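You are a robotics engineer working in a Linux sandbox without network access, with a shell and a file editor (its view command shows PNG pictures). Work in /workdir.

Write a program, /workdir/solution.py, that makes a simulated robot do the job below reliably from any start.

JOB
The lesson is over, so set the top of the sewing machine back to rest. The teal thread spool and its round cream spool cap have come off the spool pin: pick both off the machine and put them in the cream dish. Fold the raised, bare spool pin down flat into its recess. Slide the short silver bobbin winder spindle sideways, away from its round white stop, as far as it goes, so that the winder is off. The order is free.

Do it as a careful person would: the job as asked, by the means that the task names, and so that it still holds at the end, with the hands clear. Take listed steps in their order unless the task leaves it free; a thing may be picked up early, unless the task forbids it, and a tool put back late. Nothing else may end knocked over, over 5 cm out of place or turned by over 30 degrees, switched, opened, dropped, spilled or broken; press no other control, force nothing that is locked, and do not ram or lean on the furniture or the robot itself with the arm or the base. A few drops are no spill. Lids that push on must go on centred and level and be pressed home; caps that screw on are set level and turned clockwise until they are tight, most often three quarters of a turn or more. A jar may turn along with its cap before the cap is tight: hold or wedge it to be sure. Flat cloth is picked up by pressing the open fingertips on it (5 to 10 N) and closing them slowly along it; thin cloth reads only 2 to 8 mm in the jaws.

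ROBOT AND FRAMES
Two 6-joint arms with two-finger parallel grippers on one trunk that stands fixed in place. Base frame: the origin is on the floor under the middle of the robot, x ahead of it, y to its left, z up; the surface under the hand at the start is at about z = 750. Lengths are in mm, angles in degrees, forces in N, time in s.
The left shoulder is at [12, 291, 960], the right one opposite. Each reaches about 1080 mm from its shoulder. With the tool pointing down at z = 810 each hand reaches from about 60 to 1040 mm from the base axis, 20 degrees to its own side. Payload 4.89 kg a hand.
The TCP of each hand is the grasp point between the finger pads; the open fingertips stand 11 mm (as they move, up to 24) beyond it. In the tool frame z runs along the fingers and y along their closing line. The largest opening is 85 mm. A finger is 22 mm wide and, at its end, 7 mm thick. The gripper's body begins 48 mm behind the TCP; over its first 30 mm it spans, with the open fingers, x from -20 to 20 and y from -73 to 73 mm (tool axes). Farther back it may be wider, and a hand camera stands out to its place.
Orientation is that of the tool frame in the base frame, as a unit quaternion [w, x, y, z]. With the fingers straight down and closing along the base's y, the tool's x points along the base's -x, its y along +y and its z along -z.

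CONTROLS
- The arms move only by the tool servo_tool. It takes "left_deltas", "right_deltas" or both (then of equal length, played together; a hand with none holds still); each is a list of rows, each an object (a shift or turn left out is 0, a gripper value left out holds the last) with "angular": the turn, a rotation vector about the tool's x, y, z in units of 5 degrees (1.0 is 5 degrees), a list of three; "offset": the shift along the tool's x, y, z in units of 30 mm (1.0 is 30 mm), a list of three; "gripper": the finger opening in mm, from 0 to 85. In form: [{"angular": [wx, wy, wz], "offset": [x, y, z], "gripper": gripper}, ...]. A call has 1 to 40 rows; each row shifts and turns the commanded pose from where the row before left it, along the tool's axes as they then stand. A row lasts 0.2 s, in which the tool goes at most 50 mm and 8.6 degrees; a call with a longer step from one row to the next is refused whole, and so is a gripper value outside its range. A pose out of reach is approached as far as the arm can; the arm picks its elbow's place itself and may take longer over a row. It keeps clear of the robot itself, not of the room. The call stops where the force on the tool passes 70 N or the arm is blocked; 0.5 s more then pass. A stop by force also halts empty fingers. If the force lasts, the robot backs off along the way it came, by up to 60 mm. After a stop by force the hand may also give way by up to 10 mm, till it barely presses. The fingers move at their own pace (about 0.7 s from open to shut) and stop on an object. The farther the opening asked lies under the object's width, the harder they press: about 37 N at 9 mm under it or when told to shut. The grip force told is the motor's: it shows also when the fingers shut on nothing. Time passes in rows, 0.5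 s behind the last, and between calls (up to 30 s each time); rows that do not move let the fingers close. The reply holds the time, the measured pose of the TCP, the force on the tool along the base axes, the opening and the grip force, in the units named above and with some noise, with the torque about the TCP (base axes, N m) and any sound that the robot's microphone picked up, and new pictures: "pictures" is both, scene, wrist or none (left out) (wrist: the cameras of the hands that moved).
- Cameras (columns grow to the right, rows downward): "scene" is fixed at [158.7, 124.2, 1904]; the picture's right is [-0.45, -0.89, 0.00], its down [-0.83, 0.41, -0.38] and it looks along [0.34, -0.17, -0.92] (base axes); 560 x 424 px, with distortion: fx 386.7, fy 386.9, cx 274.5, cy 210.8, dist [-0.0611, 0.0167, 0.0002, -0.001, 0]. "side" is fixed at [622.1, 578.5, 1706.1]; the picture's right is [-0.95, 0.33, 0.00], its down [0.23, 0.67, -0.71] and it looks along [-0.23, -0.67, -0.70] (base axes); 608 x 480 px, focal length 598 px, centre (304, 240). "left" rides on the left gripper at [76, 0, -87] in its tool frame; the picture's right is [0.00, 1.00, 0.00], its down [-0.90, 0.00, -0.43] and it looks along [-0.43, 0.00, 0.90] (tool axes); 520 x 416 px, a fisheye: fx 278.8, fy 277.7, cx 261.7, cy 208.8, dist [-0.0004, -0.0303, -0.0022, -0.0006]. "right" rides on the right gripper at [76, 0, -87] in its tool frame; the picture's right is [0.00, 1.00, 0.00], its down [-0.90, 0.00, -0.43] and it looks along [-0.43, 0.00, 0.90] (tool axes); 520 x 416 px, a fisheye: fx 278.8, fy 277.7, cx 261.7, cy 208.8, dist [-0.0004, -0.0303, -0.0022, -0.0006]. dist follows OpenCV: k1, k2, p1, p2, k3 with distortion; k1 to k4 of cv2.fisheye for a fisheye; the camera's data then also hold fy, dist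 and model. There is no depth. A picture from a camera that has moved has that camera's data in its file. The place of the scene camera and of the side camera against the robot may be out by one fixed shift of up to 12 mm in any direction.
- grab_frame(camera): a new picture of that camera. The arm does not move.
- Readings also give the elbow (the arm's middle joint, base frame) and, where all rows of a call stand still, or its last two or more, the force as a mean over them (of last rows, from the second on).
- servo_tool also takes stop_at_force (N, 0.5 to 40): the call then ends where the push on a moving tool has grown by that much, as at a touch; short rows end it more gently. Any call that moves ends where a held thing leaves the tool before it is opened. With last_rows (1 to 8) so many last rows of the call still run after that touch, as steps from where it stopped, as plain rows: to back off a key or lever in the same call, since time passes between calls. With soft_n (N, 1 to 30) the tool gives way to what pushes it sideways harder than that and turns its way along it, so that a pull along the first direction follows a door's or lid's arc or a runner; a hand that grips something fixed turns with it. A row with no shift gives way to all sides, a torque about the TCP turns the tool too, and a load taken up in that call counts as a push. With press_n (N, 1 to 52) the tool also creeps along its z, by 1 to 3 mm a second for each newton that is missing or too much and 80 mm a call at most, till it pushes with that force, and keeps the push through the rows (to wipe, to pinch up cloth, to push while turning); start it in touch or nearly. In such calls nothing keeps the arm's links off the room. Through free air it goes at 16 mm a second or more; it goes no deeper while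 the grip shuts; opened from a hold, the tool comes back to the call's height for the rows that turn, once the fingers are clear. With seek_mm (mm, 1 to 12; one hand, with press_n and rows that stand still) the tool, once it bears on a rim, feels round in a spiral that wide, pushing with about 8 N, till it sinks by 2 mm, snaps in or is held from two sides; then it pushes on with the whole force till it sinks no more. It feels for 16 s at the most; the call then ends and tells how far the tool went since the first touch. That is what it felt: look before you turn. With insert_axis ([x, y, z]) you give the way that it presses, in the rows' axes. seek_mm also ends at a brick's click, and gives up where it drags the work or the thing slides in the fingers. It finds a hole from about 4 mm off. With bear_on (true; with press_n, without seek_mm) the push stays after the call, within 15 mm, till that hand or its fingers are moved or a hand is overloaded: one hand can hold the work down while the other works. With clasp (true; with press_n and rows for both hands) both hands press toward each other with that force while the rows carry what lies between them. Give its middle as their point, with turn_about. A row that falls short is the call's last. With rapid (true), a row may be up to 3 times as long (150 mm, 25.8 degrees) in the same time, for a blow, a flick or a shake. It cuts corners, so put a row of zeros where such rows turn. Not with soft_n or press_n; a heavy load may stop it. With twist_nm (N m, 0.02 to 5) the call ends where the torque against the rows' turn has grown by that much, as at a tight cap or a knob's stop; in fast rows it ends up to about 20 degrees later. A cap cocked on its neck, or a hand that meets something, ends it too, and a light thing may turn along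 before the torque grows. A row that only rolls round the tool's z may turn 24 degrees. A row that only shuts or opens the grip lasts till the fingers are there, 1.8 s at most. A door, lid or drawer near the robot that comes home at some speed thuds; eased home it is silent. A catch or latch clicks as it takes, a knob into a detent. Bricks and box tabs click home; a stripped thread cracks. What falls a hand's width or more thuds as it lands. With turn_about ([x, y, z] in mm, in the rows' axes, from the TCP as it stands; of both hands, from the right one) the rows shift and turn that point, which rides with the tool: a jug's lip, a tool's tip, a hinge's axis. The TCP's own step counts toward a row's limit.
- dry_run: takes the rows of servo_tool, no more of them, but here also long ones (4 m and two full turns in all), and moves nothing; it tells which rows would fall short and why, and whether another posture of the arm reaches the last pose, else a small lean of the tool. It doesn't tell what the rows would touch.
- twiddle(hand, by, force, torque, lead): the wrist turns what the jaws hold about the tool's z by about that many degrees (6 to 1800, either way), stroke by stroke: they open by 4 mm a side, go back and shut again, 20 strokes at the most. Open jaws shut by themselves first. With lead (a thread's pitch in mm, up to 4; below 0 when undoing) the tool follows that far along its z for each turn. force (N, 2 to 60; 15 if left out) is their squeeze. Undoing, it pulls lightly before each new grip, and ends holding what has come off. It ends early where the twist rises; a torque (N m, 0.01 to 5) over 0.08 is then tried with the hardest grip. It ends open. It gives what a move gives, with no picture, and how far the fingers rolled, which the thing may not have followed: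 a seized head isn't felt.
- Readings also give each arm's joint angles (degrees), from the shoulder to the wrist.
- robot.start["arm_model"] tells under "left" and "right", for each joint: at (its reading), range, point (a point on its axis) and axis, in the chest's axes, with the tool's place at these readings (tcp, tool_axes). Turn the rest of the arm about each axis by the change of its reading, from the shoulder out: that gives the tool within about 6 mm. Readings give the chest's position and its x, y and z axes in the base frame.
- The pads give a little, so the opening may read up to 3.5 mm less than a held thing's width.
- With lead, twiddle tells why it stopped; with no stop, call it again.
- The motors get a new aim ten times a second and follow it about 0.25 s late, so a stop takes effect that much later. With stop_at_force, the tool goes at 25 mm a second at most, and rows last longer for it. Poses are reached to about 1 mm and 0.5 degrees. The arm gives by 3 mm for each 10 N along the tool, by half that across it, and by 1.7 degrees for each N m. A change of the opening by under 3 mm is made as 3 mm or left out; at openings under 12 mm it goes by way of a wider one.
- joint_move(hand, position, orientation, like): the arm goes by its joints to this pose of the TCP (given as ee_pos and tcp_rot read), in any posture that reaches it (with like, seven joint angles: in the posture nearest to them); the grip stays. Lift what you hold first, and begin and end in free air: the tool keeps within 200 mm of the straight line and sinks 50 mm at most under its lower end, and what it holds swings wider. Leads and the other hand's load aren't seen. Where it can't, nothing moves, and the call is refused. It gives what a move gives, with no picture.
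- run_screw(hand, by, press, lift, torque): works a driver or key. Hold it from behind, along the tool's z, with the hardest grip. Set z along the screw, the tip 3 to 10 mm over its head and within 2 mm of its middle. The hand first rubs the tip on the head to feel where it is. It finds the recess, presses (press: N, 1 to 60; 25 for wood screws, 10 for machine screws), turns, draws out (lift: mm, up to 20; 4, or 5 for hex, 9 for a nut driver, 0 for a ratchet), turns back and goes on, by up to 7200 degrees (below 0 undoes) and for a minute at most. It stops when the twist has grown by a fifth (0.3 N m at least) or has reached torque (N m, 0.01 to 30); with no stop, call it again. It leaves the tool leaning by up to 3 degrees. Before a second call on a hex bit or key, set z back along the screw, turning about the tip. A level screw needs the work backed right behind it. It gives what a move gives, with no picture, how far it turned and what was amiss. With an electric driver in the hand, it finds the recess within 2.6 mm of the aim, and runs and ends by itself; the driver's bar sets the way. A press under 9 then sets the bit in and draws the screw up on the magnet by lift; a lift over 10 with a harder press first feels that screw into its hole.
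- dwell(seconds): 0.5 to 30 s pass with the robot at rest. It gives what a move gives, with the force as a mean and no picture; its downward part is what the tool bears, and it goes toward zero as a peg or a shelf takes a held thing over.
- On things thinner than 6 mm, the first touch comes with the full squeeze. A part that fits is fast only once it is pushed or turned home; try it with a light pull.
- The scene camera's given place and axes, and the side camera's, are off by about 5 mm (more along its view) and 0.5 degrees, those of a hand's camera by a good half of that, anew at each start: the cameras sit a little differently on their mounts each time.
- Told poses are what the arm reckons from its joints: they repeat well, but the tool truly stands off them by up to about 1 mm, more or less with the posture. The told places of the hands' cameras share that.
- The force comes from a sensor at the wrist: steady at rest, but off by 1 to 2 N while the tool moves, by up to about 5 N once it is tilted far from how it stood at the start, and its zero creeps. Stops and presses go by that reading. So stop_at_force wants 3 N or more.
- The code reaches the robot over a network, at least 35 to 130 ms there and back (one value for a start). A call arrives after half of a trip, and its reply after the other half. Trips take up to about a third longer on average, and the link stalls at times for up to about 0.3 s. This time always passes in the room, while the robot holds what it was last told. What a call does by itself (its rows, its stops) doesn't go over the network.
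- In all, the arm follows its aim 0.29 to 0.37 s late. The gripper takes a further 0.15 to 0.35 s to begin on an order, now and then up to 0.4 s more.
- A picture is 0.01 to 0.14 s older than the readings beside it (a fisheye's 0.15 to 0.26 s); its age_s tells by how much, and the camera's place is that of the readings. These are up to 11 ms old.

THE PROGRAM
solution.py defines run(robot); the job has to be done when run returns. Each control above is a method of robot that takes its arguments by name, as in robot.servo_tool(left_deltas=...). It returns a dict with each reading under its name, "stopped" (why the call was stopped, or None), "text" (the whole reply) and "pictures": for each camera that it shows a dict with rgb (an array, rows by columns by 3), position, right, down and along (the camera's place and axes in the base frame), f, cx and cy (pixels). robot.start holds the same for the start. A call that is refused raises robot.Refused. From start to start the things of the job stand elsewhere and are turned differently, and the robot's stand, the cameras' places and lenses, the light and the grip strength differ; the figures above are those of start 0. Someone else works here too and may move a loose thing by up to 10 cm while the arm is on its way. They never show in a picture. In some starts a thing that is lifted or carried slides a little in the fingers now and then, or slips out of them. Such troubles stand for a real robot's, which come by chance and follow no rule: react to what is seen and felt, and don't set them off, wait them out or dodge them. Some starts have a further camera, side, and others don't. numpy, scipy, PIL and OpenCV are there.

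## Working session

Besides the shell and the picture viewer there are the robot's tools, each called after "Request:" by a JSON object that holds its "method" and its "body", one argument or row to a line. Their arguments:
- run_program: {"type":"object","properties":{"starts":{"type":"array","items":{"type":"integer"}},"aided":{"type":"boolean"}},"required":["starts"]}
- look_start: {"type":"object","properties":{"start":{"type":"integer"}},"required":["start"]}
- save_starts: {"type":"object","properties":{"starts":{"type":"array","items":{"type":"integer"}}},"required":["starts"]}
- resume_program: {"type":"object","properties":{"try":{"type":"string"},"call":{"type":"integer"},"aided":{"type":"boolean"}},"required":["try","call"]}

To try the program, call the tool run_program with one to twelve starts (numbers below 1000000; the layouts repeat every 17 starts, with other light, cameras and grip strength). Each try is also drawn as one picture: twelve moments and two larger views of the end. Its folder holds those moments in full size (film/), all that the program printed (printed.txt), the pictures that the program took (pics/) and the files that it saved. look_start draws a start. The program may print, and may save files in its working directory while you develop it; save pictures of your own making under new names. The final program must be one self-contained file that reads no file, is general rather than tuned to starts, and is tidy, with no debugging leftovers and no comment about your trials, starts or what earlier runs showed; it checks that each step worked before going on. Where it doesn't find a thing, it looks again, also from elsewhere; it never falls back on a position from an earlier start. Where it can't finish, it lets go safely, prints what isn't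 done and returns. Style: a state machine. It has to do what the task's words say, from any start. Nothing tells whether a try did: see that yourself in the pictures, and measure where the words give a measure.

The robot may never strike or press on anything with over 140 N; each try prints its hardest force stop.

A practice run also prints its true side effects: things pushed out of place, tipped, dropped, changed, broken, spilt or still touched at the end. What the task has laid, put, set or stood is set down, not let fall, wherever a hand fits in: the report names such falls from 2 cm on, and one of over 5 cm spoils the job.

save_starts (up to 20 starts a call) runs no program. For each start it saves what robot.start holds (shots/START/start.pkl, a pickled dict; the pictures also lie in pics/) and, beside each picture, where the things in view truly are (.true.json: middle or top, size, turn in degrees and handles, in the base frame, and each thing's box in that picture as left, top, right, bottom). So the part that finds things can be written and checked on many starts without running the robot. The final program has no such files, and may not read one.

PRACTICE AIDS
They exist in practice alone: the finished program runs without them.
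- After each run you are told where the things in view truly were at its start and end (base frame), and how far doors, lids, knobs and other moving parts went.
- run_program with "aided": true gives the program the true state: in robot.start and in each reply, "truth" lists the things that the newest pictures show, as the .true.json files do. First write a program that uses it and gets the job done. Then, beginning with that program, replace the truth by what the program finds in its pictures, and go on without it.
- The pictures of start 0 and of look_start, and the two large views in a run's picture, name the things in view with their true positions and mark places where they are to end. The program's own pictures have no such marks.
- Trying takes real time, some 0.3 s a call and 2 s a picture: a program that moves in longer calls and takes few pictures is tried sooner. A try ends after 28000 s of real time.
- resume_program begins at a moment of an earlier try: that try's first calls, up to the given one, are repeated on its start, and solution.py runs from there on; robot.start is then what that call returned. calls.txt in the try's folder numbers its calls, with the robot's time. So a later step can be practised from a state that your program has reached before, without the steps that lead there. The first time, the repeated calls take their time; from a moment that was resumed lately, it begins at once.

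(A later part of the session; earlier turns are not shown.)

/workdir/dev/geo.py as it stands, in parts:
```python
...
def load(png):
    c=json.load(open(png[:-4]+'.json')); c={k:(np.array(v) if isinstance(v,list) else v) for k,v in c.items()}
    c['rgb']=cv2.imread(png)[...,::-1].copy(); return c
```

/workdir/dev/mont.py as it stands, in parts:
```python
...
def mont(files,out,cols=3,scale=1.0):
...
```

Request:
{"method": "run_program", "body": {
  "starts": [1,2,3],
  "aided": true
}}

```text
start 1: the program ran to its end; ended at 157 s after 128 calls; force stops 0; side effects: none; picture: runs/012_start1/film.png
truly, at the start (base frame, mm): spool cap middle [728.0, 79.0, 1025.0], turned 90.0 degrees; button dish middle [520.0, -48.0, 767.0], turned 147.0 degrees; thread spool middle [726.0, 21.0, 1030.0], turned 180.0 degrees; spool pin middle [728.0, -5.0, 1080.0], turned to 80.0 degrees (shut 0.0, open 80.0); thread tension dial middle [658.0, 155.0, 1020.0], turned to 41.1 degrees (shut 0.0, open 110.0); needle position dial middle [658.0, 68.0, 1020.0], turned to 24.0 degrees (shut 0.0, open 48.0); stitch width dial middle [659.0, -42.0, 1020.0], turned to -0.0 degrees (shut 0.0, open 88.0); winder spindle middle [694.0, -69.0, 1054.0], turned to 0.0 degrees (shut 0.0, open 360.0)
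truly, at the end (base frame, mm): spool cap middle [550.0, -47.0, 767.0], turned 102.0 degrees; button dish middle [520.0, -48.0, 767.0], turned 147.0 degrees; thread spool middle [509.0, -47.0, 770.0], turned 0.0 degrees; spool pin middle [728.0, 27.0, 1042.0], turned to -0.0 degrees (shut 0.0, open 80.0); bobbin winder middle [694.0, -62.0, 1045.0], slid to 0.0 (shut 0.0, open 7.0); winder spindle middle [694.0, -62.0, 1054.0], turned to 0.3 degrees (shut 0.0, open 360.0); stitch width dial middle [659.0, -42.0, 1020.0], turned to -0.0 degrees (shut 0.0, open 88.0); carrying handle middle [741.0, 58.0, 1040.0], turned to -0.0 degrees (shut 0.0, open 90.0); stitch length dial middle [631.0, -40.0, 984.0], turned to 100.0 degrees (shut 0.0, open 200.0); needle position dial middle [658.0, 68.0, 1020.0], turned to 24.0 degrees (shut 0.0, open 48.0); handwheel middle [705.0, -153.0, 987.0], turned to -0.0 degrees (shut 0.0, open 360.0); reverse lever middle [632.0, -23.0, 910.0], slid to -0.0 (shut 0.0, open 20.0); thread tension dial middle [658.0, 155.0, 1020.0], turned to 41.1 degrees (shut 0.0, open 110.0); stitch selector dial middle [631.0, -71.0, 904.0], turned to 60.0 degrees (shut 0.0, open 180.0); sewing machine middle [700.0, 50.0, 902.0], turned -90.0 degrees; thread take-up lever middle [641.0, 201.0, 1022.0], slid to 0.2 (shut 0.0, open 34.0)
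truly, parts that move: spool pin turns from 0 (shut) to 80 (open) degrees: 80 at the start, -0 to 80 on the way, -0 at the end; thread tension dial turns from 0 (shut) to 110 (open) degrees: 41.1 at the start, 41.1 to 41.1 on the way, 41.1 at the end; needle position dial turns from 0 (shut) to 48 (open) degrees: 24 at the start, 24 to 24 on the way, 24 at the end; stitch width dial turns from 0 (shut) to 88 (open) degrees: -0 at the start, -0 to -0 on the way, -0 at the end; winder spindle turns from 0 (shut) to 360 (open) degrees: 0 at the start, 0 to 0.6 on the way, 0.3 at the end; carrying handle turns from 0 (shut) to 90 (open) degrees: -0 at the start, -0 to -0 on the way, -0 at the end; stitch length dial turns from 0 (shut) to 200 (open) degrees: 100 at the start, 100 to 100 on the way, 100 at the end; reverse lever slides from 0 (shut) to 20 (open) mm: -0 at the start, -0 to -0 on the way, -0 at the end
  # well [ 727.   66. 1025.] 180 [509. -47. 770.] [520. -48. 767.] [728.0, -12.0, 1042.0] 80.0 7.0
  # near cap [ 727.   66. 1025.] 180 [509. -47. 770.] [520. -48. 767.] [728.0, -12.0, 1042.0] 80.0 7.0
down [ 727.7   66.5 1022.6] [-0.3 -0.4 -0.1] 55.2 0.0 
grip [ 728.4   66.6 1021.6] [-0.6 -0.2  0. ] 42.8 21.5 
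lift [ 697.9   66.5 1105.8] [-0.4  0.  -0.2] 42.8 21.3 
  # lifted cap [ 701.   67. 1111.] 122 [509. -47. 770.] [520. -48. 767.] [728.0, -12.0, 1042.0] 80.0 7.0
  # dish high [550. -46. 937.] 128 [509. -47. 770.] [520. -48. 767.] [728.0, -12.0, 1042.0] 80.0 7.0
  # dish low [549. -47. 828.] 128 [509. -47. 770.] [520. -48. 767.] [728.0, -12.0, 1042.0] 80.0 7.0
set [545.1 -48.1 766.3] [-0.5 -0.3  0.2] 42.8 19.8 stopped in row 9 (left hand): the force on the tool changed by as much
  # set [549. -47. 772.] 130 [509. -47. 770.] [520. -48. 767.] [728.0, -12.0, 1042.0] 80.0 7.0
  # placed [550. -47. 767.] 160 [509. -47. 770.] [520. -48. 767.] [728.0, -12.0, 1042.0] 80.0 7.0
  # well [550. -47. 767.] 160 [509. -47. 770.] [520. -48. 767.] [728.0, -12.0, 1042.0] 80.0 7.0
arc 80 [ 728.6   -9.6 1120.5] [ 0.7 -5.5  0.9] 0.0 21.5 
arc 64 [ 727.3   13.6 1115.4] [ 0.9 -6.1  0.2] 0.0 21.6 
arc 48 [ 727.4   32.4 1104.2] [-1.  -6.1  1.4] 0.0 21.0 
arc 32 [ 728.    48.5 1087.9] [-1.7 -4.9  3.3] 0.0 21.6 
arc 16 [ 728.7   58.5 1067.8] [-1.4 -1.2  5.5] 0.0 21.3 
arc 0 [ 729.    62.8 1045.3] [0.  0.5 6. ] 0.0 26.9 
flat [ 728.8   62.8 1043.3] [-0.4  2.2 11.3] 0.0 27.0 
  # pin done [550. -47. 767.] 160 [509. -47. 770.] [520. -48. 767.] [728.0, -12.0, 1042.0] -0.0 7.0
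  # winder [550. -47. 767.] 160 [509. -47. 770.] [520. -48. 767.] [728.0, -12.0, 1042.0] -0.0 7.0
at spindle [ 693.9  -69.4 1051.3] [-0.5 -0.6 -0.3] 19.6 0.1 
grip [ 693.2  -69.4 1050.5] [-2.8 -0.4  0.1] 6.0 35.1 
slide [ 693.3  -69.1 1050.5] [-1.6 -4.4  0. ] 6.0 35.2 
slide [ 693.3  -67.4 1050.6] [-3.1 -3.1  0.2] 6.0 35.9 
slide [ 693.2  -65.5 1050.7] [-2.7 -2.1  0.1] 6.0 35.4 
slide [ 693.1  -62.8 1050.7] [-3.1  0.8  0.5] 6.0 35.2 
slide [ 693.2  -62.5 1050.6] [-4.4 -1.7  0.3] 6.0 35.7 
slide [ 693.1  -62.4 1050.7] [-1.7 -5.9  0.2] 6.0 35.8 
slide [ 693.2  -62.4 1050.7] [ -2.8 -10.   -0.1] 6.0 34.7 
slide [ 693.1  -62.4 1050.6] [ -0.1 -13.7   0. ] 6.0 35.3 
open [ 693.2  -62.4 1050.8] [ 0.  -1.2  0.3] 20.0 0.0 
  # winder done [550. -47. 767.] 160 [509. -47. 770.] [520. -48. 767.] [728.0, -12.0, 1042.0] -0.0 0.0
  # end [550. -47. 767.] 160 [509. -47. 770.] [520. -48. 767.] [728.0, -12.0, 1042.0] -0.0 0.0

start 2: the program ran to its end; ended at 159 s after 128 calls; force stops 0; side effects: none; picture: runs/012_start2/film.png
truly, at the start (base frame, mm): spool cap middle [628.0, 29.0, 1025.0], turned 90.0 degrees; button dish middle [403.0, -52.0, 767.0], turned 50.0 degrees; thread spool middle [626.0, -29.0, 1030.0], turned 180.0 degrees; spool pin middle [628.0, -55.0, 1080.0], turned to 80.0 degrees (shut 0.0, open 80.0); bobbin winder middle [594.0, -119.0, 1045.0], slid to 7.0 (shut 0.0, open 7.0); thread tension dial middle [558.0, 105.0, 1020.0], turned to 41.1 degrees (shut 0.0, open 110.0); winder spindle middle [594.0, -119.0, 1054.0], turned to 0.0 degrees (shut 0.0, open 360.0); needle position dial middle [558.0, 18.0, 1020.0], turned to 24.0 degrees (shut 0.0, open 48.0); stitch width dial middle [559.0, -93.0, 1020.0], turned to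 -0.0 degrees (shut 0.0, open 88.0); stitch length dial middle [531.0, -90.0, 984.0], turned to 100.0 degrees (shut 0.0, open 200.0); carrying handle middle [641.0, 7.0, 1040.0], turned to -0.0 degrees (shut 0.0, open 90.0); handwheel middle [604.0, -203.0, 987.0], turned to -0.0 degrees (shut 0.0, open 360.0); stitch selector dial middle [531.0, -121.0, 904.0], turned to 60.0 degrees (shut 0.0, open 180.0); reverse lever middle [532.0, -73.0, 910.0], slid to -0.0 (shut 0.0, open 20.0)
truly, at the end (base frame, mm): spool cap middle [435.0, -52.0, 767.0], turned 80.0 degrees; button dish middle [404.0, -52.0, 767.0], turned 50.0 degrees; thread spool middle [393.0, -52.0, 770.0], turned 0.0 degrees; spool pin middle [628.0, -23.0, 1042.0], turned to -0.0 degrees (shut 0.0, open 80.0); bobbin winder middle [594.0, -112.0, 1045.0], slid to 0.0 (shut 0.0, open 7.0); winder spindle middle [594.0, -112.0, 1054.0], turned to -0.0 degrees (shut 0.0, open 360.0); stitch width dial middle [559.0, -93.0, 1020.0], turned to -0.0 degrees (shut 0.0, open 88.0); carrying handle middle [641.0, 7.0, 1040.0], turned to -0.0 degrees (shut 0.0, open 90.0); stitch length dial middle [531.0, -90.0, 984.0], turned to 100.0 degrees (shut 0.0, open 200.0); needle position dial middle [558.0, 18.0, 1020.0], turned to 24.0 degrees (shut 0.0, open 48.0); handwheel middle [604.0, -203.0, 987.0], turned to -0.0 degrees (shut 0.0, open 360.0); reverse lever middle [532.0, -73.0, 910.0], slid to -0.0 (shut 0.0, open 20.0); thread tension dial middle [558.0, 105.0, 1020.0], turned to 41.1 degrees (shut 0.0, open 110.0); stitch selector dial middle [531.0, -121.0, 904.0], turned to 60.0 degrees (shut 0.0, open 180.0); sewing machine middle [600.0, 0.0, 902.0], turned -90.0 degrees; thread take-up lever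 middle [541.0, 151.0, 1022.0], slid to 0.2 (shut 0.0, open 34.0)
truly, parts that move: spool pin turns from 0 (shut) to 80 (open) degrees: 80 at the start, -0 to 80 on the way, -0 at the end; bobbin winder slides from 0 (shut) to 7 (open) mm: 7 at the start, 0 to 7 on the way, 0 at the end; thread tension dial turns from 0 (shut) to 110 (open) degrees: 41.1 at the start, 41.1 to 41.1 on the way, 41.1 at the end; winder spindle turns from 0 (shut) to 360 (open) degrees: 0 at the start, 0 to 0 on the way, -0 at the end; needle position dial turns from 0 (shut) to 48 (open) degrees: 24 at the start, 24 to 24 on the way, 24 at the end; stitch width dial turns from 0 (shut) to 88 (open) degrees: -0 at the start, -0 to -0 on the way, -0 at the end; stitch length dial turns from 0 (shut) to 200 (open) degrees: 100 at the start, 100 to 100 on the way, 100 at the end; carrying handle turns from 0 (shut) to 90 (open) degrees: -0 at the start, -0 to -0 on the way, -0 at the end
8.0, -62.0, 1042.0] 80.0 7.0
  # near cap [ 628.   16. 1025.] 180 [392. -52. 770.] [403. -52. 767.] [628.0, -62.0, 1042.0] 80.0 7.0
down [ 628.1   15.4 1022.8] [ 0.8 -0.9 -0.3] 55.3 0.0 
grip [ 629.2   15.7 1021.3] [ 1.1 -1.  -0.6] 43.0 36.1 
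lift [ 597.5   15.9 1106.1] [ 0.9 -0.8 -1.6] 43.0 36.1 
  # lifted cap [ 600.   16. 1111.] 138 [392. -52. 770.] [403. -52. 767.] [628.0, -62.0, 1042.0] 80.0 7.0
  # dish high [431. -53. 937.] 144 [392. -52. 770.] [403. -52. 767.] [628.0, -62.0, 1042.0] 80.0 7.0
  # dish low [431. -53. 827.] 144 [392. -52. 770.] [403. -52. 767.] [628.0, -62.0, 1042.0] 80.0 7.0
set [428.4 -51.9 763.8] [ 1.4 -0.8 -0.4] 42.3 24.8 stopped in row 11 (left hand): the force on the tool changed by as muc
  # set [432. -52. 769.] 144 [393. -52. 770.] [403. -52. 767.] [628.0, -62.0, 1042.0] 80.0 7.0
  # placed [435. -52. 767.] 159 [393. -52. 770.] [404. -52. 767.] [628.0, -62.0, 1042.0] 80.0 7.0
  # well [435. -52. 767.] 159 [393. -52. 770.] [404. -52. 767.] [628.0, -62.0, 1042.0] 80.0 7.0
arc 80 [ 628.   -60.3 1121.3] [ 0.8 -6.6 -0.3] 0.0 32.4 
arc 64 [ 627.7  -36.5 1114.5] [ 0.5 -8.2 -0.8] 0.0 33.0 
arc 48 [ 627.6  -16.9 1104.6] [ 1.1 -7.   1.9] 0.0 32.4 
arc 32 [ 627.4   -2.4 1089.9] [-1.9 -5.5  4.6] 0.0 32.6 
arc 16 [ 628.3    9.4 1067. ] [-2.6 -3.3  6.4] 0.0 32.8 
arc 0 [ 628.8   12.6 1044.8] [-0.5 -0.5  6.6] 0.0 31.8 
flat [ 628.7   12.7 1043.2] [ 0.1 -0.7  1.8] 0.0 32.4 stopped in row 5 (left hand): the force on the tool changed by as much
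  # pin done [435. -52. 767.] 159 [393. -52. 770.] [404. -52. 767.] [628.0, -62.0, 1042.0] -0.0 7.0
  # winder [435. -52. 767.] 159 [393. -52. 770.] [404. -52. 767.] [628.0, -62.0, 1042.0] -0.0 7.0
at spindle [ 593.4 -118.6 1051.3] [-0.4 -1.2 -0.4] 19.9 0.1 
grip [ 593.6 -118.6 1050.7] [-0.3 -1.2  0.1] 5.9 40.3 
slide [ 593.6 -118.4 1050.7] [ 1.4 -4.9  0.3] 5.9 40.5 
slide [ 593.6 -117.1 1050.8] [-0.2 -4.3  0.5] 5.9 40.6 
slide [ 593.8 -115.2 1050.7] [-1.7 -2.9  0.2] 5.9 40.0 
slide [ 593.5 -114.  1050.8] [ 0.4 -2.9  0. ] 5.9 40.6 
slide [ 593.6 -111.6 1050.7] [-0.7 -1.1 -0.4] 5.9 40.4 
slide [ 593.6 -111.5 1050.7] [ 1.7 -5.7 -0.3] 5.9 40.0 
slide [ 593.6 -111.5 1050.7] [ 0.5 -8.3  0. ] 5.9 40.4 
slide [ 593.6 -111.5 1050.6] [  2.  -12.1   0. ] 5.9 40.3 
open [ 593.7 -111.6 1050.9] [-0.5 -1.8 -0.1] 19.9 0.1 
  # winder done [435. -52. 767.] 159 [393. -52. 770.] [404. -52. 767.] [628.0, -62.0, 1042.0] -0.0 0.0
  # end [435. -52. 767.] 159 [393. -52. 770.] [404. -52. 767.] [628.0, -62.0, 1042.0] -0.0 0.0

start 3: the program ran to its end; ended at 160 s after 128 calls; force stops 0; side effects: none; picture: runs/012_start3/film.png
truly, at the start (base frame, mm): spool cap middle [678.0, 79.0, 1025.0], turned 90.0 degrees; button dish middle [477.0, 179.0, 767.0], turned 77.0 degrees; thread spool middle [676.0, 21.0, 1030.0], turned 180.0 degrees; spool pin middle [678.0, -5.0, 1080.0], turned to 80.0 degrees (shut 0.0, open 80.0); bobbin winder middle [644.0, -69.0, 1045.0], slid to 7.0 (shut 0.0, open 7.0); thread tension dial middle [608.0, 155.0, 1020.0], turned to 41.1 degrees (shut 0.0, open 110.0); needle position dial middle [608.0, 68.0, 1020.0], turned to 24.0 degrees (shut 0.0, open 48.0); winder spindle middle [644.0, -69.0, 1054.0], turned to 0.0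 degrees (shut 0.0, open 360.0); stitch width dial middle [609.0, -43.0, 1020.0], turned to -0.0 degrees (shut 0.0, open 88.0); stitch length dial middle [581.0, -40.0, 984.0], turned to 100.0 degrees (shut 0.0, open 200.0); carrying handle middle [691.0, 57.0, 1040.0], turned to -0.0 degrees (shut 0.0, open 90.0)
truly, at the end (base frame, mm): spool cap middle [499.0, 178.0, 764.0], turned 100.0 degrees; button dish middle [478.0, 179.0, 767.0], turned 76.0 degrees; thread spool middle [461.0, 179.0, 770.0], turned 179.0 degrees; spool pin middle [678.0, 27.0, 1042.0], turned to -0.0 degrees (shut 0.0, open 80.0); bobbin winder middle [644.0, -62.0, 1045.0], slid to 0.0 (shut 0.0, open 7.0); winder spindle middle [644.0, -62.0, 1054.0], turned to 0.1 degrees (shut 0.0, open 360.0); stitch width dial middle [609.0, -43.0, 1020.0], turned to -0.0 degrees (shut 0.0, open 88.0); carrying handle middle [691.0, 57.0, 1040.0], turned to -0.0 degrees (shut 0.0, open 90.0); stitch length dial middle [581.0, -40.0, 984.0], turned to 100.0 degrees (shut 0.0, open 200.0); needle position dial middle [608.0, 68.0, 1020.0], turned to 24.0 degrees (shut 0.0, open 48.0); handwheel middle [654.0, -153.0, 987.0], turned to 0.0 degrees (shut 0.0, open 360.0); reverse lever middle [582.0, -23.0, 910.0], slid to -0.0 (shut 0.0, open 20.0); thread tension dial middle [608.0, 155.0, 1020.0], turned to 41.1 degrees (shut 0.0, open 110.0); stitch selector dial middle [581.0, -71.0, 904.0], turned to 60.0 degrees (shut 0.0, open 180.0); sewing machine middle [650.0, 50.0, 902.0], turned -90.0 degrees; thread take-up lever middle [591.0, 201.0, 1022.0], slid to 0.2 (shut 0.0, open 34.0)
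truly, parts that move: spool pin turns from 0 (shut) to 80 (open) degrees: 80 at the start, -0 to 80 on the way, -0 at the end; bobbin winder slides from 0 (shut) to 7 (open) mm: 7 at the start, -0 to 7 on the way, 0 at the end; thread tension dial turns from 0 (shut) to 110 (open) degrees: 41.1 at the start, 41.1 to 41.1 on the way, 41.1 at the end; needle position dial turns from 0 (shut) to 48 (open) degrees: 24 at the start, 24 to 24 on the way, 24 at the end; winder spindle turns from 0 (shut) to 360 (open) degrees: 0 at the start, 0 to 0.2 on the way, 0.1 at the end; stitch width dial turns from 0 (shut) to 88 (open) degrees: -0 at the start, -0 to -0 on the way, -0 at the end; stitch length dial turns from 0 (shut) to 200 (open) degrees: 100 at the start, 100 to 100 on the way, 100 at the end; carrying handle turns from 0 (shut) to 90 (open) degrees: -0 at the start, -0 to -0 on the way, -0 at the end
  # well [ 678.   65. 1025.] 180 [467. 179. 770.] [477. 179. 767.] [678.0, -12.0, 1042.0] 80.0 7.0
  # near cap [ 678.   65. 1025.] 180 [467. 179. 770.] [477. 179. 767.] [678.0, -12.0, 1042.0] 80.0 7.0
down [ 678.    65.1 1022.4] [-0.9 -0.5  0.4] 54.7 0.1 
grip [ 678.6   65.  1021.5] [-1.1  0.   2.3] 42.3 20.4 
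lift [ 648.1   65.7 1105.1] [-0.7 -0.4  0. ] 42.3 20.3 
  # lifted cap [ 652.   66. 1109.] 136 [467. 179. 770.] [477. 179. 767.] [678.0, -12.0, 1042.0] 80.0 7.0
  # dish high [507. 179. 936.] 141 [467. 179. 770.] [477. 179. 767.] [678.0, -12.0, 1042.0] 80.0 7.0
  # dish low [508. 179. 826.] 141 [467. 179. 770.] [477. 179. 767.] [678.0, -12.0, 1042.0] 80.0 7.0
set [503.2 178.6 765.8] [-0.2 -0.6  1. ] 42.3 19.9 stopped in row 10 (left hand): the force on the tool changed by as muc
  # set [507. 179. 769.] 141 [468. 179. 770.] [477. 179. 767.] [678.0, -12.0, 1042.0] 80.0 7.0
  # placed [499. 178. 764.] 180 [461. 179. 770.] [478. 179. 767.] [678.0, -12.0, 1042.0] 80.0 7.0
  # well [499. 178. 764.] 180 [461. 179. 770.] [478. 179. 767.] [678.0, -12.0, 1042.0] 80.0 7.0
arc 80 [ 677.7   -9.7 1121.6] [ 1.3 -5.4  0.1] 0.0 33.3 
arc 64 [ 677.3   13.9 1115.3] [-0.6 -5.9  0.6] 0.0 32.7 
arc 48 [ 677.4   33.1 1103.8] [ 0.2 -5.8  1.6] 0.0 32.2 
arc 32 [ 677.5   47.5 1089.1] [-2.4 -4.   5. ] 0.0 33.1 
arc 16 [ 678.6   58.8 1067.5] [-3.  -2.2  5.4] 0.0 32.7 
arc 0 [ 678.7   63.3 1045.3] [-0.3  0.9  5.9] 0.0 35.2 
flat [ 678.5   63.3 1043.3] [-1.1  0.5 11.2] 0.0 34.6 
  # pin done [499. 178. 764.] 180 [461. 179. 770.] [478. 179. 767.] [678.0, -12.0, 1042.0] -0.0 7.0
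  # winder [499. 178. 764.] 180 [461. 179. 770.] [478. 179. 767.] [678.0, -12.0, 1042.0] -0.0 7.0
at spindle [ 643.8  -69.2 1051.9] [-0.1  0.3  0.9] 20.1 0.0 
grip [ 643.6  -69.3 1051.8] [-0.5 -0.1  0.3] 6.0 43.2 
slide [ 643.6  -69.2 1051.8] [-1.3 -3.3  0.5] 6.0 43.7 
slide [ 643.6  -69.  1051.7] [ 0.8 -6.3  0.4] 6.0 43.5 
slide [ 643.7  -66.4 1051.5] [-2.5 -1.9  0.2] 6.0 43.2 
slide [ 643.6  -64.8 1051.5] [-2.3 -1.6  0.1] 6.0 43.7 
slide [ 643.9  -62.3 1051.4] [-1.  -1.3  0.6] 6.0 43.4 
slide [ 643.9  -62.3 1051.4] [-1.8 -3.5  0.2] 6.0 43.1 
slide [ 643.9  -62.4 1051.5] [-0.6 -9.3  0.3] 6.0 43.0 
slide [ 644.   -62.3 1051.5] [  1.  -11.8   0.5] 6.0 43.4 
open [ 643.9  -62.2 1051.6] [-0.3  0.3  0.5] 20.1 0.0 
  # winder done [499. 178. 764.] 180 [461. 179. 770.] [478. 179. 767.] [678.0, -12.0, 1042.0] -0.0 0.0
  # end [499. 178. 764.] 180 [461. 179. 770.] [478. 179. 767.] [678.0, -12.0, 1042.0] -0.0 0.0
```

```bash
cd /workdir; ls; ls dev runs; cat dev/lib.py; cat dev/e11.py
```

```text
dev
pics
runs
shots
solution.py
start0
dev:
ba.py
e1.py
e10.py
e11.py
e2.py
e3.py
e4.py
e5.py
e6.py
e7.py
e8.py
e9.py
geo.py
hd.py
lib.py
m_left_0.png
m_left_1.png
m_right_0.png
m_right_1.png
m_scene_0.png
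m_scene_1.png
m_side_0.png
m_side_1.png
mont.py
q0.npy
truth.py
v.png

runs:
002_start0
003_start0
004_start0
005_start0
006_start0
007_start0
008_start0
009_start0
010_start0
011_start0
012_start1
012_start2
012_start3
import numpy as np, cv2, pickle
from scipy.spatial.transform import Rotation as Rot
def quatR(q): return Rot.from_quat([q[1],q[2],q[3],q[0]]).as_matrix()
def down(yaw=0.0, pitch=0.0, roll=0.0):
    R0=np.diag([-1.0,1.0,-1.0])
    return Rot.from_euler('z',yaw,degrees=True).as_matrix()@R0@Rot.from_euler('y',pitch,degrees=True).as_matrix()@Rot.from_euler('x',roll,degrees=True).as_matrix()
class Arm:
    def __init__(s,robot,hand):
        s.r=robot; s.h=hand; s.last=robot.start
    @property
    def p(s): return np.array(s.last[s.h+'_ee_pos'],float)
    @property
    def R(s): return quatR(s.last[s.h+'_tcp_rot'])
    @property
    def F(s): return np.array(s.last[s.h+'_contact_force'],float)
    @property
    def opening(s): return s.last[s.h+'_opening']
    def rows(s,way,step=40.0,turn=8.0,grip=None):
        p,R=s.p,s.R; out=[]
        for P,Q in way:
            Q=R if Q is None else Q; P=np.array(P,float)
            rv=Rot.from_matrix(R.T@Q).as_rotvec()
            n=int(max(1,np.ceil(np.linalg.norm(P-p)/step),np.ceil(np.degrees(np.linalg.norm(rv))/turn)))
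            d=(P-p)/n; dR=Rot.from_rotvec(rv/n).as_matrix()
            for i in range(n):
                row={'offset':list(map(float,R.T@d/30)),'angular':list(map(float,np.degrees(rv/n)/5))}
                if grip is not None: row['gripper']=grip
                out.append(row); R=R@dR
            p=P
        return out
    def servo(s,rows,**kw):
        for i in range(0,len(rows),40):
            s.last=s.r.servo_tool(**{s.h+'_deltas':rows[i:i+40]},**kw)
            if s.last['stopped']: break
        return s.last
    def go(s,P,Q=None,step=40.0,grip=None,hold=0,**kw):
        return s.servo(s.rows([(P,Q)],step=step,grip=grip)+[{}]*hold,**kw)
    def grip(s,w,**kw): return s.servo([{'gripper':w}],**kw)
    def pic(s):
        return s.r.grab_frame(camera=s.h)['pictures'][s.h]
    def say(s,t=''): print(t,'t',s.last['time'],'p',s.p,'F',s.F,'T',s.last[s.h+'_ft_torque'],'open',s.opening,'gf',s.last[s.h+'_grip_force'],'stop',s.last['stopped'])
def T(robot):
    return {t['name']:t for t in robot.start['truth']}
LOG=[]
def tip(w): return 11+np.sqrt(57.15**2-(w/2-4.9)**2)-43.04
def at(P,R,w): return np.array(P,float)-R[:,2]*tip(w)
def tp(): return np.round(A.p+A.R[:,2]*tip(A.opening),1)
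def say(n): print(n,tp(),A.F,A.opening,A.last['left_grip_force'],(A.last['stopped'] or '')[:70])
K={}
def pic(label):
    A.servo([{}]); r=rb.grab_frame(camera='left')
    for x in r['truth']: K[x['name']]=x
    LOG.append((label,r['pictures']['left'],dict(K),[x['name'] for x in r['truth']],A.opening))
    print('  #',label,c('spool cap'),K['spool cap']['tilt'],c('thread spool'),c('button dish'),K['spool pin']['pivot'],K['spool pin']['now'],K.get('bobbin winder',{}).get('now'))
def c(n): return np.array(K[n]['centre'])
def run(robot):
    global A,rb
    rb=robot; K.update(T(robot))
    A=Arm(robot,'left'); B=Arm(robot,'right')
    B.go([300,-420,1320]); A.last=B.last
    try: main()
    finally: pickle.dump(LOG,open('log.pkl','wb'))
def drag(P,z,d):
    R=down(-90,-20); w=14
    P=np.array([P[0],P[1]-10,z+3.8])
    A.go(at(P+[0,3,10],R,w),R,grip=w)
    A.go(at(P+[0,0,-6],R,w),R,step=2,stop_at_force=3); say('on')
    A.go(A.p+[0,0,-1.5],R)
    A.servo([{'offset':list(R.T@np.array([d[0],d[1],0])/30/8)}]*8); say('drag')
    A.go(A.p+[0,5,30],R)
def place(off,R,w,z):
    D=at([*(c('button dish')[:2]+off),z],R,w)
    A.go([D[0],D[1],A.p[2]],R); A.go(D+[0,0,170],R); pic('dish high')
    D=at([*(c('button dish')[:2]+off),z],R,w); A.go(D+[0,0,170],R); A.go(D+[0,0,60],R); pic('dish low')
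    D=at([*(c('button dish')[:2]+off),z],R,w); A.go(D+[0,0,60],R); A.go(D+[0,0,25],R)
    A.go(D+[0,0,-15],R,step=3,stop_at_force=3); say('set'); pic('set')
    A.grip(w+7); A.go(A.p+[0,0,110],R,grip=w+7); pic('placed'); A.go([A.p[0],A.p[1],1170],R)
def main():
    A.go([590,70,1250],down()); pic('v0')
    X,Y,_=K['spool pin']['pivot']
    A.go([X-40,Y+60,1175],down(0,-25)); pic('v1')
    A.go([X,Y+60,1170],down(0,0)); pic('v2')
    A.go([X,Y+70,1170],down(-90,-10)); pic('v3')
    sp=c('thread spool')
    drag(sp,1040,[X-5-sp[0],Y+57-sp[1]])
    A.go([X-10,Y+75,1170],down(-90,-10)); A.go([X+10,Y+65,1165],down(0,0),grip=85); pic('well'); sp=c('thread spool')
    R=down(0,-25); w=57
    G=at([X-6,sp[1],1033],R,w)
    A.go(G-R[:,2]*120,R,grip=w); A.go(G-R[:,2]*25,R); pic('near spool')
    A.go(G,R,step=2,stop_at_force=3); say('down')
    A.go(A.p-R[:,2]*1.0,R)
    A.grip(42); say('grip')
    A.go(A.p-R[:,2]*80,R,step=15); say('lift'); pic('lifted spool')
    place(np.array([-12,0]),down(),48,772)
    A.go([X+10,Y+65,1165],down(0,0),grip=85); pic('well')
    A.go([X,Y+100,1165],down(-90,-20)); cap=c('spool cap')
    drag([X-0.6,cap[1]],1030.7,[X-1-cap[0],Y+76-cap[1]])
    A.go([X-10,Y+85,1170],down(-90,-10)); A.go([X+10,Y+65,1165],down(0,0),grip=85); pic('well'); cap=c('spool cap')
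    R=down(0,-20); w=55
    G=at([cap[0],cap[1],1022.5],R,w)
    A.go(G-R[:,2]*120,R,grip=w); A.go(G-R[:,2]*30,R); pic('near cap')
    A.go(G,R,step=2,stop_at_force=3); say('down')
    A.go(A.p-R[:,2]*0.8,R)
    A.grip(37); say('grip')
    A.go(A.p-R[:,2]*90,R,step=15); say('lift'); pic('lifted cap')
    s=(c('thread spool')-c('button dish'))[0]
    place(np.array([s+36 if s<0 else s-36,0]),down(0,-15),43,762)
    # pin
    R=down(0,0); w=0
    A.go([X+10,Y+65,1165],down(0,0),grip=85); pic('well'); X,Y,_=K['spool pin']['pivot']
    A.go(at([X,Y-12,1150],R,w),R,grip=0)
    r=80
    def arc(a): 
        a=np.radians(a); return at([X,Y+r*np.cos(a)-3*np.sin(a)-6.5,1042+r*np.sin(a)+3*np.cos(a)],R,w)
    A.go(arc(90),R)
    for a in range(80,-1,-16):
        A.go(arc(a),R,step=4,stop_at_force=30); say('arc %d'%a)
    A.go(A.p+[0,0,-5],R,step=1,stop_at_force=8); say('flat')
    A.go(A.p+[0,0,40],R); A.go([X+10,Y+10,1130],down(0,0),grip=85); pic('pin done'); X,Y,_=K['spool pin']['pivot']
    R=down(-90,-15); w=20
    S=np.array([X-34.3,Y-57,0])
    A.go(at(S+[0,0,1100],R,w),R,grip=w); pic('winder')
    A.go(at(S+[0,0,1065],R,w),R); A.go(at(S+[0,0,1052],R,w),R,step=5,stop_at_force=5); say('at spindle')
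    A.grip(0); say('grip')
    for i in range(8):
        A.servo([{'offset':list(R.T@np.array([0,1.5,0])/30)}]); say('slide')
        if abs(A.F[1])>12: break
    A.grip(20); say('open'); A.go(A.p+[0,0,50],R); pic('winder done')
    A.go([X-20,Y-30,1120],down(0,-5),grip=85); pic('end')
```

```bash
cd /workdir; cat dev/geo.py dev/ba.py dev/mont.py dev/truth.py; ls runs/012_start1 runs/012_start1/pics | head -80
```

```text
import numpy as np, cv2, pickle, json
def project(c,P):
    P=np.asarray(P,float); d=P-np.asarray(c['position'])
    x=d@np.asarray(c['right']); y=d@np.asarray(c['down']); z=d@np.asarray(c['along'])
    m=c.get('model'); fy=c.get('fy',c['f'])
    if m=='fisheye':
        r=np.hypot(x,y)+1e-9; th=np.arctan2(r,z); k=c['dist']; t2=th*th
        td=th*(1+t2*(k[0]+t2*(k[1]+t2*(k[2]+t2*k[3]))))
        u=x/r*td; v=y/r*td
    else:
        u=x/z; v=y/z
        if m=='radial':
            k1,k2,p1,p2,k3=c['dist']; r2=u*u+v*v; g=1+r2*(k1+r2*(k2+r2*k3))
            u,v=u*g+2*p1*u*v+p2*(r2+2*u*u), v*g+p1*(r2+2*v*v)+2*p2*u*v
    return np.stack([c['cx']+c['f']*u,c['cy']+fy*v],-1)
def ray(c,uv):
    uv=np.asarray(uv,float); u=(uv[...,0]-c['cx'])/c['f']; v=(uv[...,1]-c['cy'])/c.get('fy',c['f'])
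    td=np.hypot(u,v)+1e-12; th=td.copy(); k=c['dist']
    for _ in range(12):
        t2=th*th; th=td/(1+t2*(k[0]+t2*(k[1]+t2*(k[2]+t2*k[3]))))
    s=np.sin(th)/td
    return (u*s)[...,None]*np.asarray(c['right'])+(v*s)[...,None]*np.asarray(c['down'])+np.cos(th)[...,None]*np.asarray(c['along'])
def tri(cs,uvs):
    A=np.zeros((3,3));b=np.zeros(3);Ms=[]
    for c,uv in zip(cs,uvs):
        d=ray(c,uv); d/=np.linalg.norm(d); M=np.eye(3)-np.outer(d,d); A+=M;b+=M@c['position'];Ms.append(M)
    P=np.linalg.solve(A,b)
    return P,[np.linalg.norm(M@(P-c['position'])) for M,c in zip(Ms,cs)]
def ortho(c,x0,x1,y0,y1,z,res=4,grid=True):
    xs=np.arange(x0,x1,1/res); ys=np.arange(y0,y1,1/res)
    X,Y=np.meshgrid(xs,ys,indexing='ij')
    uv=project(c,np.stack([X,Y,np.full_like(X,z)],-1)).astype(np.float32)
    im=cv2.remap(np.ascontiguousarray(c['rgb'][...,::-1]),uv[...,0],uv[...,1],cv2.INTER_CUBIC)
    if grid:
        for x in range(int(np.ceil(x0/10))*10,int(x1),10):
            for y in range(int(np.ceil(y0/10))*10,int(y1),10):
                cv2.circle(im,(int((y-y0)*res),int((x-x0)*res)),1,(0,0,255),-1)
            cv2.putText(im,str(x),(0,int((x-x0)*res)+4),0,0.35,(0,255,255),1)
        for y in range(int(np.ceil(y0/20))*20,int(y1),20):
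            cv2.putText(im,str(y),(int((y-y0)*res)-8,10),0,0.35,(0,255,255),1)
    return im
def load(png):
    c=json.load(open(png[:-4]+'.json')); c={k:(np.array(v) if isinstance(v,list) else v) for k,v in c.items()}
    c['rgb']=cv2.imread(png)[...,::-1].copy(); return c
from geo import *; from mont import mont
import glob,sys
from scipy.optimize import least_squares
from scipy.spatial.transform import Rotation as Rot
def corr(c,q):
    A=np.stack([c['right'],c['down'],c['along']],1)
    u,_,vt=np.linalg.svd(A); A=u@vt
    B=A@Rot.from_rotvec(np.radians(q[3:6])).as_matrix()
    d=dict(c); d['position']=c['position']+A@q[:3]; d['right'],d['down'],d['along']=B.T; return d
if __name__=='__main__':
  fs=sorted(glob.glob('../runs/002*/pics/*left.png'))[1:]+sorted(glob.glob('../runs/003*/pics/*left.png'))[1:]+sorted(glob.glob('../runs/007*/pics/*left.png'))[1:]
  C=[load(f) for f in fs]; keep=[i for i,c in enumerate(C) if c['position'][2]>1150 and c['position'][0]>450]; C=[C[i] for i in keep]; fs=[fs[i] for i in keep]
  print(len(C))
  x0,x1,y0,y1,res=535,675,-150,240,2
  O=[cv2.cvtColor(ortho(c,x0,x1,y0,y1,1044,res,False),cv2.COLOR_BGR2GRAY).astype(np.float32) for c in C]
  H=[cv2.GaussianBlur(np.log(o+15),(0,0),1.2)-cv2.GaussianBlur(np.log(o+15),(0,0),6) for o in O]
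  ref=0
  pts=[(597,-73),(646,-71),(586,-30),(586,118),(580,-57),(640,170),(605,-22),(605,110),(565,-42),(562,68),(562,155),(575,200),(612,182)]
  obs=[]
  for k,(x,y) in enumerate(pts):
    r=22; i,j=int((x-x0)*res),int((y-y0)*res); t=H[ref][i-r:i+r+1,j-r:j+r+1]
    for v,h in enumerate(H):
        s=28; w=h[max(0,i-r-s):i+r+s+1,max(0,j-r-s):j+r+s+1]; m=cv2.matchTemplate(w,t,cv2.TM_CCOEFF_NORMED)
        a,b=np.unravel_index(m.argmax(),m.shape)
        if m[a,b]<0.75 or a in(0,m.shape[0]-1) or b in (0,m.shape[1]-1): continue
        da=0.5*(m[a-1,b]-m[a+1,b])/(m[a-1,b]-2*m[a,b]+m[a+1,b]); db=0.5*(m[a,b-1]-m[a,b+1])/(m[a,b-1]-2*m[a,b]+m[a,b+1])
        P=[x0+(max(0,i-r-s)+a+da+r)/res,y0+(max(0,j-r-s)+b+db+r)/res,1044]
        obs.append((k,v,project(C[v],P)))
  print(len(obs))
  def f(p):
    cs=[corr(c,p[:6]) for c in C]; P=p[6:].reshape(-1,3)
    return np.concatenate([project(cs[v],P[k])-uv for k,v,uv in obs]+[p[:3]/10,p[3:6]/1,(P[:,2]-1044)/50])
  s=least_squares(f,np.r_[np.zeros(6),np.array([[x,y,1044] for x,y in pts]).ravel()],loss='cauchy',f_scale=0.5)
  print(s.x[:6].round(2)); print(np.c_[pts,s.x[6:].reshape(-1,3).round(1)]); r=f(s.x)[:2*len(obs)].reshape(-1,2); print(np.median(np.abs(r)))
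  for v in range(len(C)): 
    m=[i for i,o in enumerate(obs) if o[1]==v]; print(fs[v],C[v]['position'],len(m),np.median(r[m],0).round(2) if m else '')
  np.save('q0.npy',s.x[:6])
import sys,cv2,numpy as np
def mont(files,out,cols=3,scale=1.0):
    ims=[cv2.imread(f) if isinstance(f,str) else f for f in files]
    ims=[cv2.resize(i,None,fx=scale,fy=scale,interpolation=cv2.INTER_CUBIC) for i in ims]
    h=max(i.shape[0] for i in ims); w=max(i.shape[1] for i in ims)
    rows=(len(ims)+cols-1)//cols
    M=np.zeros((rows*h,cols*w,3),np.uint8)
    for k,i in enumerate(ims):
        if i.ndim==2: i=cv2.cvtColor(i,cv2.COLOR_GRAY2BGR)
        M[(k//cols)*h:(k//cols)*h+i.shape[0],(k%cols)*w:(k%cols)*w+i.shape[1]]=i
    cv2.imwrite(out,M)
if __name__=='__main__':
    mont(sys.argv[4:],sys.argv[1],int(sys.argv[2]),float(sys.argv[3]))
import json,glob,pickle,numpy as np
def truth(s):
    T={}
    for f in glob.glob(f'/workdir/shots/{s}/pics/000_*.true.json'):
        for t in json.load(open(f))['things']: T[t['name']]=t
    return T
def start(s): return pickle.load(open(f'/workdir/shots/{s}/start.pkl','rb'))
if __name__=='__main__':
  for s in range(17):
    T=truth(s); d=start(s)
    print('---',s,list(d['pictures']),d['left_ee_pos'],d['right_ee_pos'],d['left_tcp_rot'],d['right_tcp_rot'],d['chest position'],d['left_joint angles'])
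    for n in ['spool cap','thread spool','button dish','spool pin','bobbin winder','winder spindle','carrying handle']:
        if n in T: print('  ',{k:v for k,v in T[n].items() if k not in('box','moves')})
    print('  ',[n for n in T])
runs/012_start1:
calls.txt
film
film.png
log.pkl
pics
printed.txt
solution.py

runs/012_start1/pics:
000_left.json
000_left.png
000_right.json
000_right.png
000_scene.json
000_scene.png
000_side.json
000_side.png
005_left.json
005_left.png
008_left.json
008_left.png
012_left.json
012_left.png
015_left.json
015_left.png
027_left.json
027_left.png
031_left.json
031_left.png
038_left.json
038_left.png
043_left.json
043_left.png
048_left.json
048_left.png
054_left.json
054_left.png
058_left.json
058_left.png
063_left.json
063_left.png
076_left.json
076_left.png
080_left.json
080_left.png
088_left.json
088_left.png
092_left.json
092_left.png
097_left.json
097_left.png
103_left.json
103_left.png
107_left.json
107_left.png
112_left.json
112_left.png
128_left.json
128_left.png
132_left.json
132_left.png
148_left.json
148_left.png
152_left.json
152_left.png
```

```bash
cd /workdir; python3 - <<'E'
import pickle,cv2,sys
sys.path.insert(0,'dev')
from mont import mont
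L=pickle.load(open('runs/012_start1/log.pkl','rb'))
ims=[]
for l in L:
    im=l[1]['rgb'][...,::-1].copy(); cv2.putText(im,l[0],(5,20),0,0.7,(0,0,255),2); ims.append(im)
print([l[0] for l in L])
mont(ims[:12],'dev/v.png',4,0.9); mont(ims[12:],'dev/v2.png',4,0.9)
E
```

```text
['v0', 'v1', 'v2', 'v3', 'well', 'near spool', 'lifted spool', 'dish high', 'dish low', 'set', 'placed', 'well', 'well', 'near cap', 'lifted cap', 'dish high', 'dish low', 'set', 'placed', 'well', 'pin done', 'winder', 'winder done', 'end']
```

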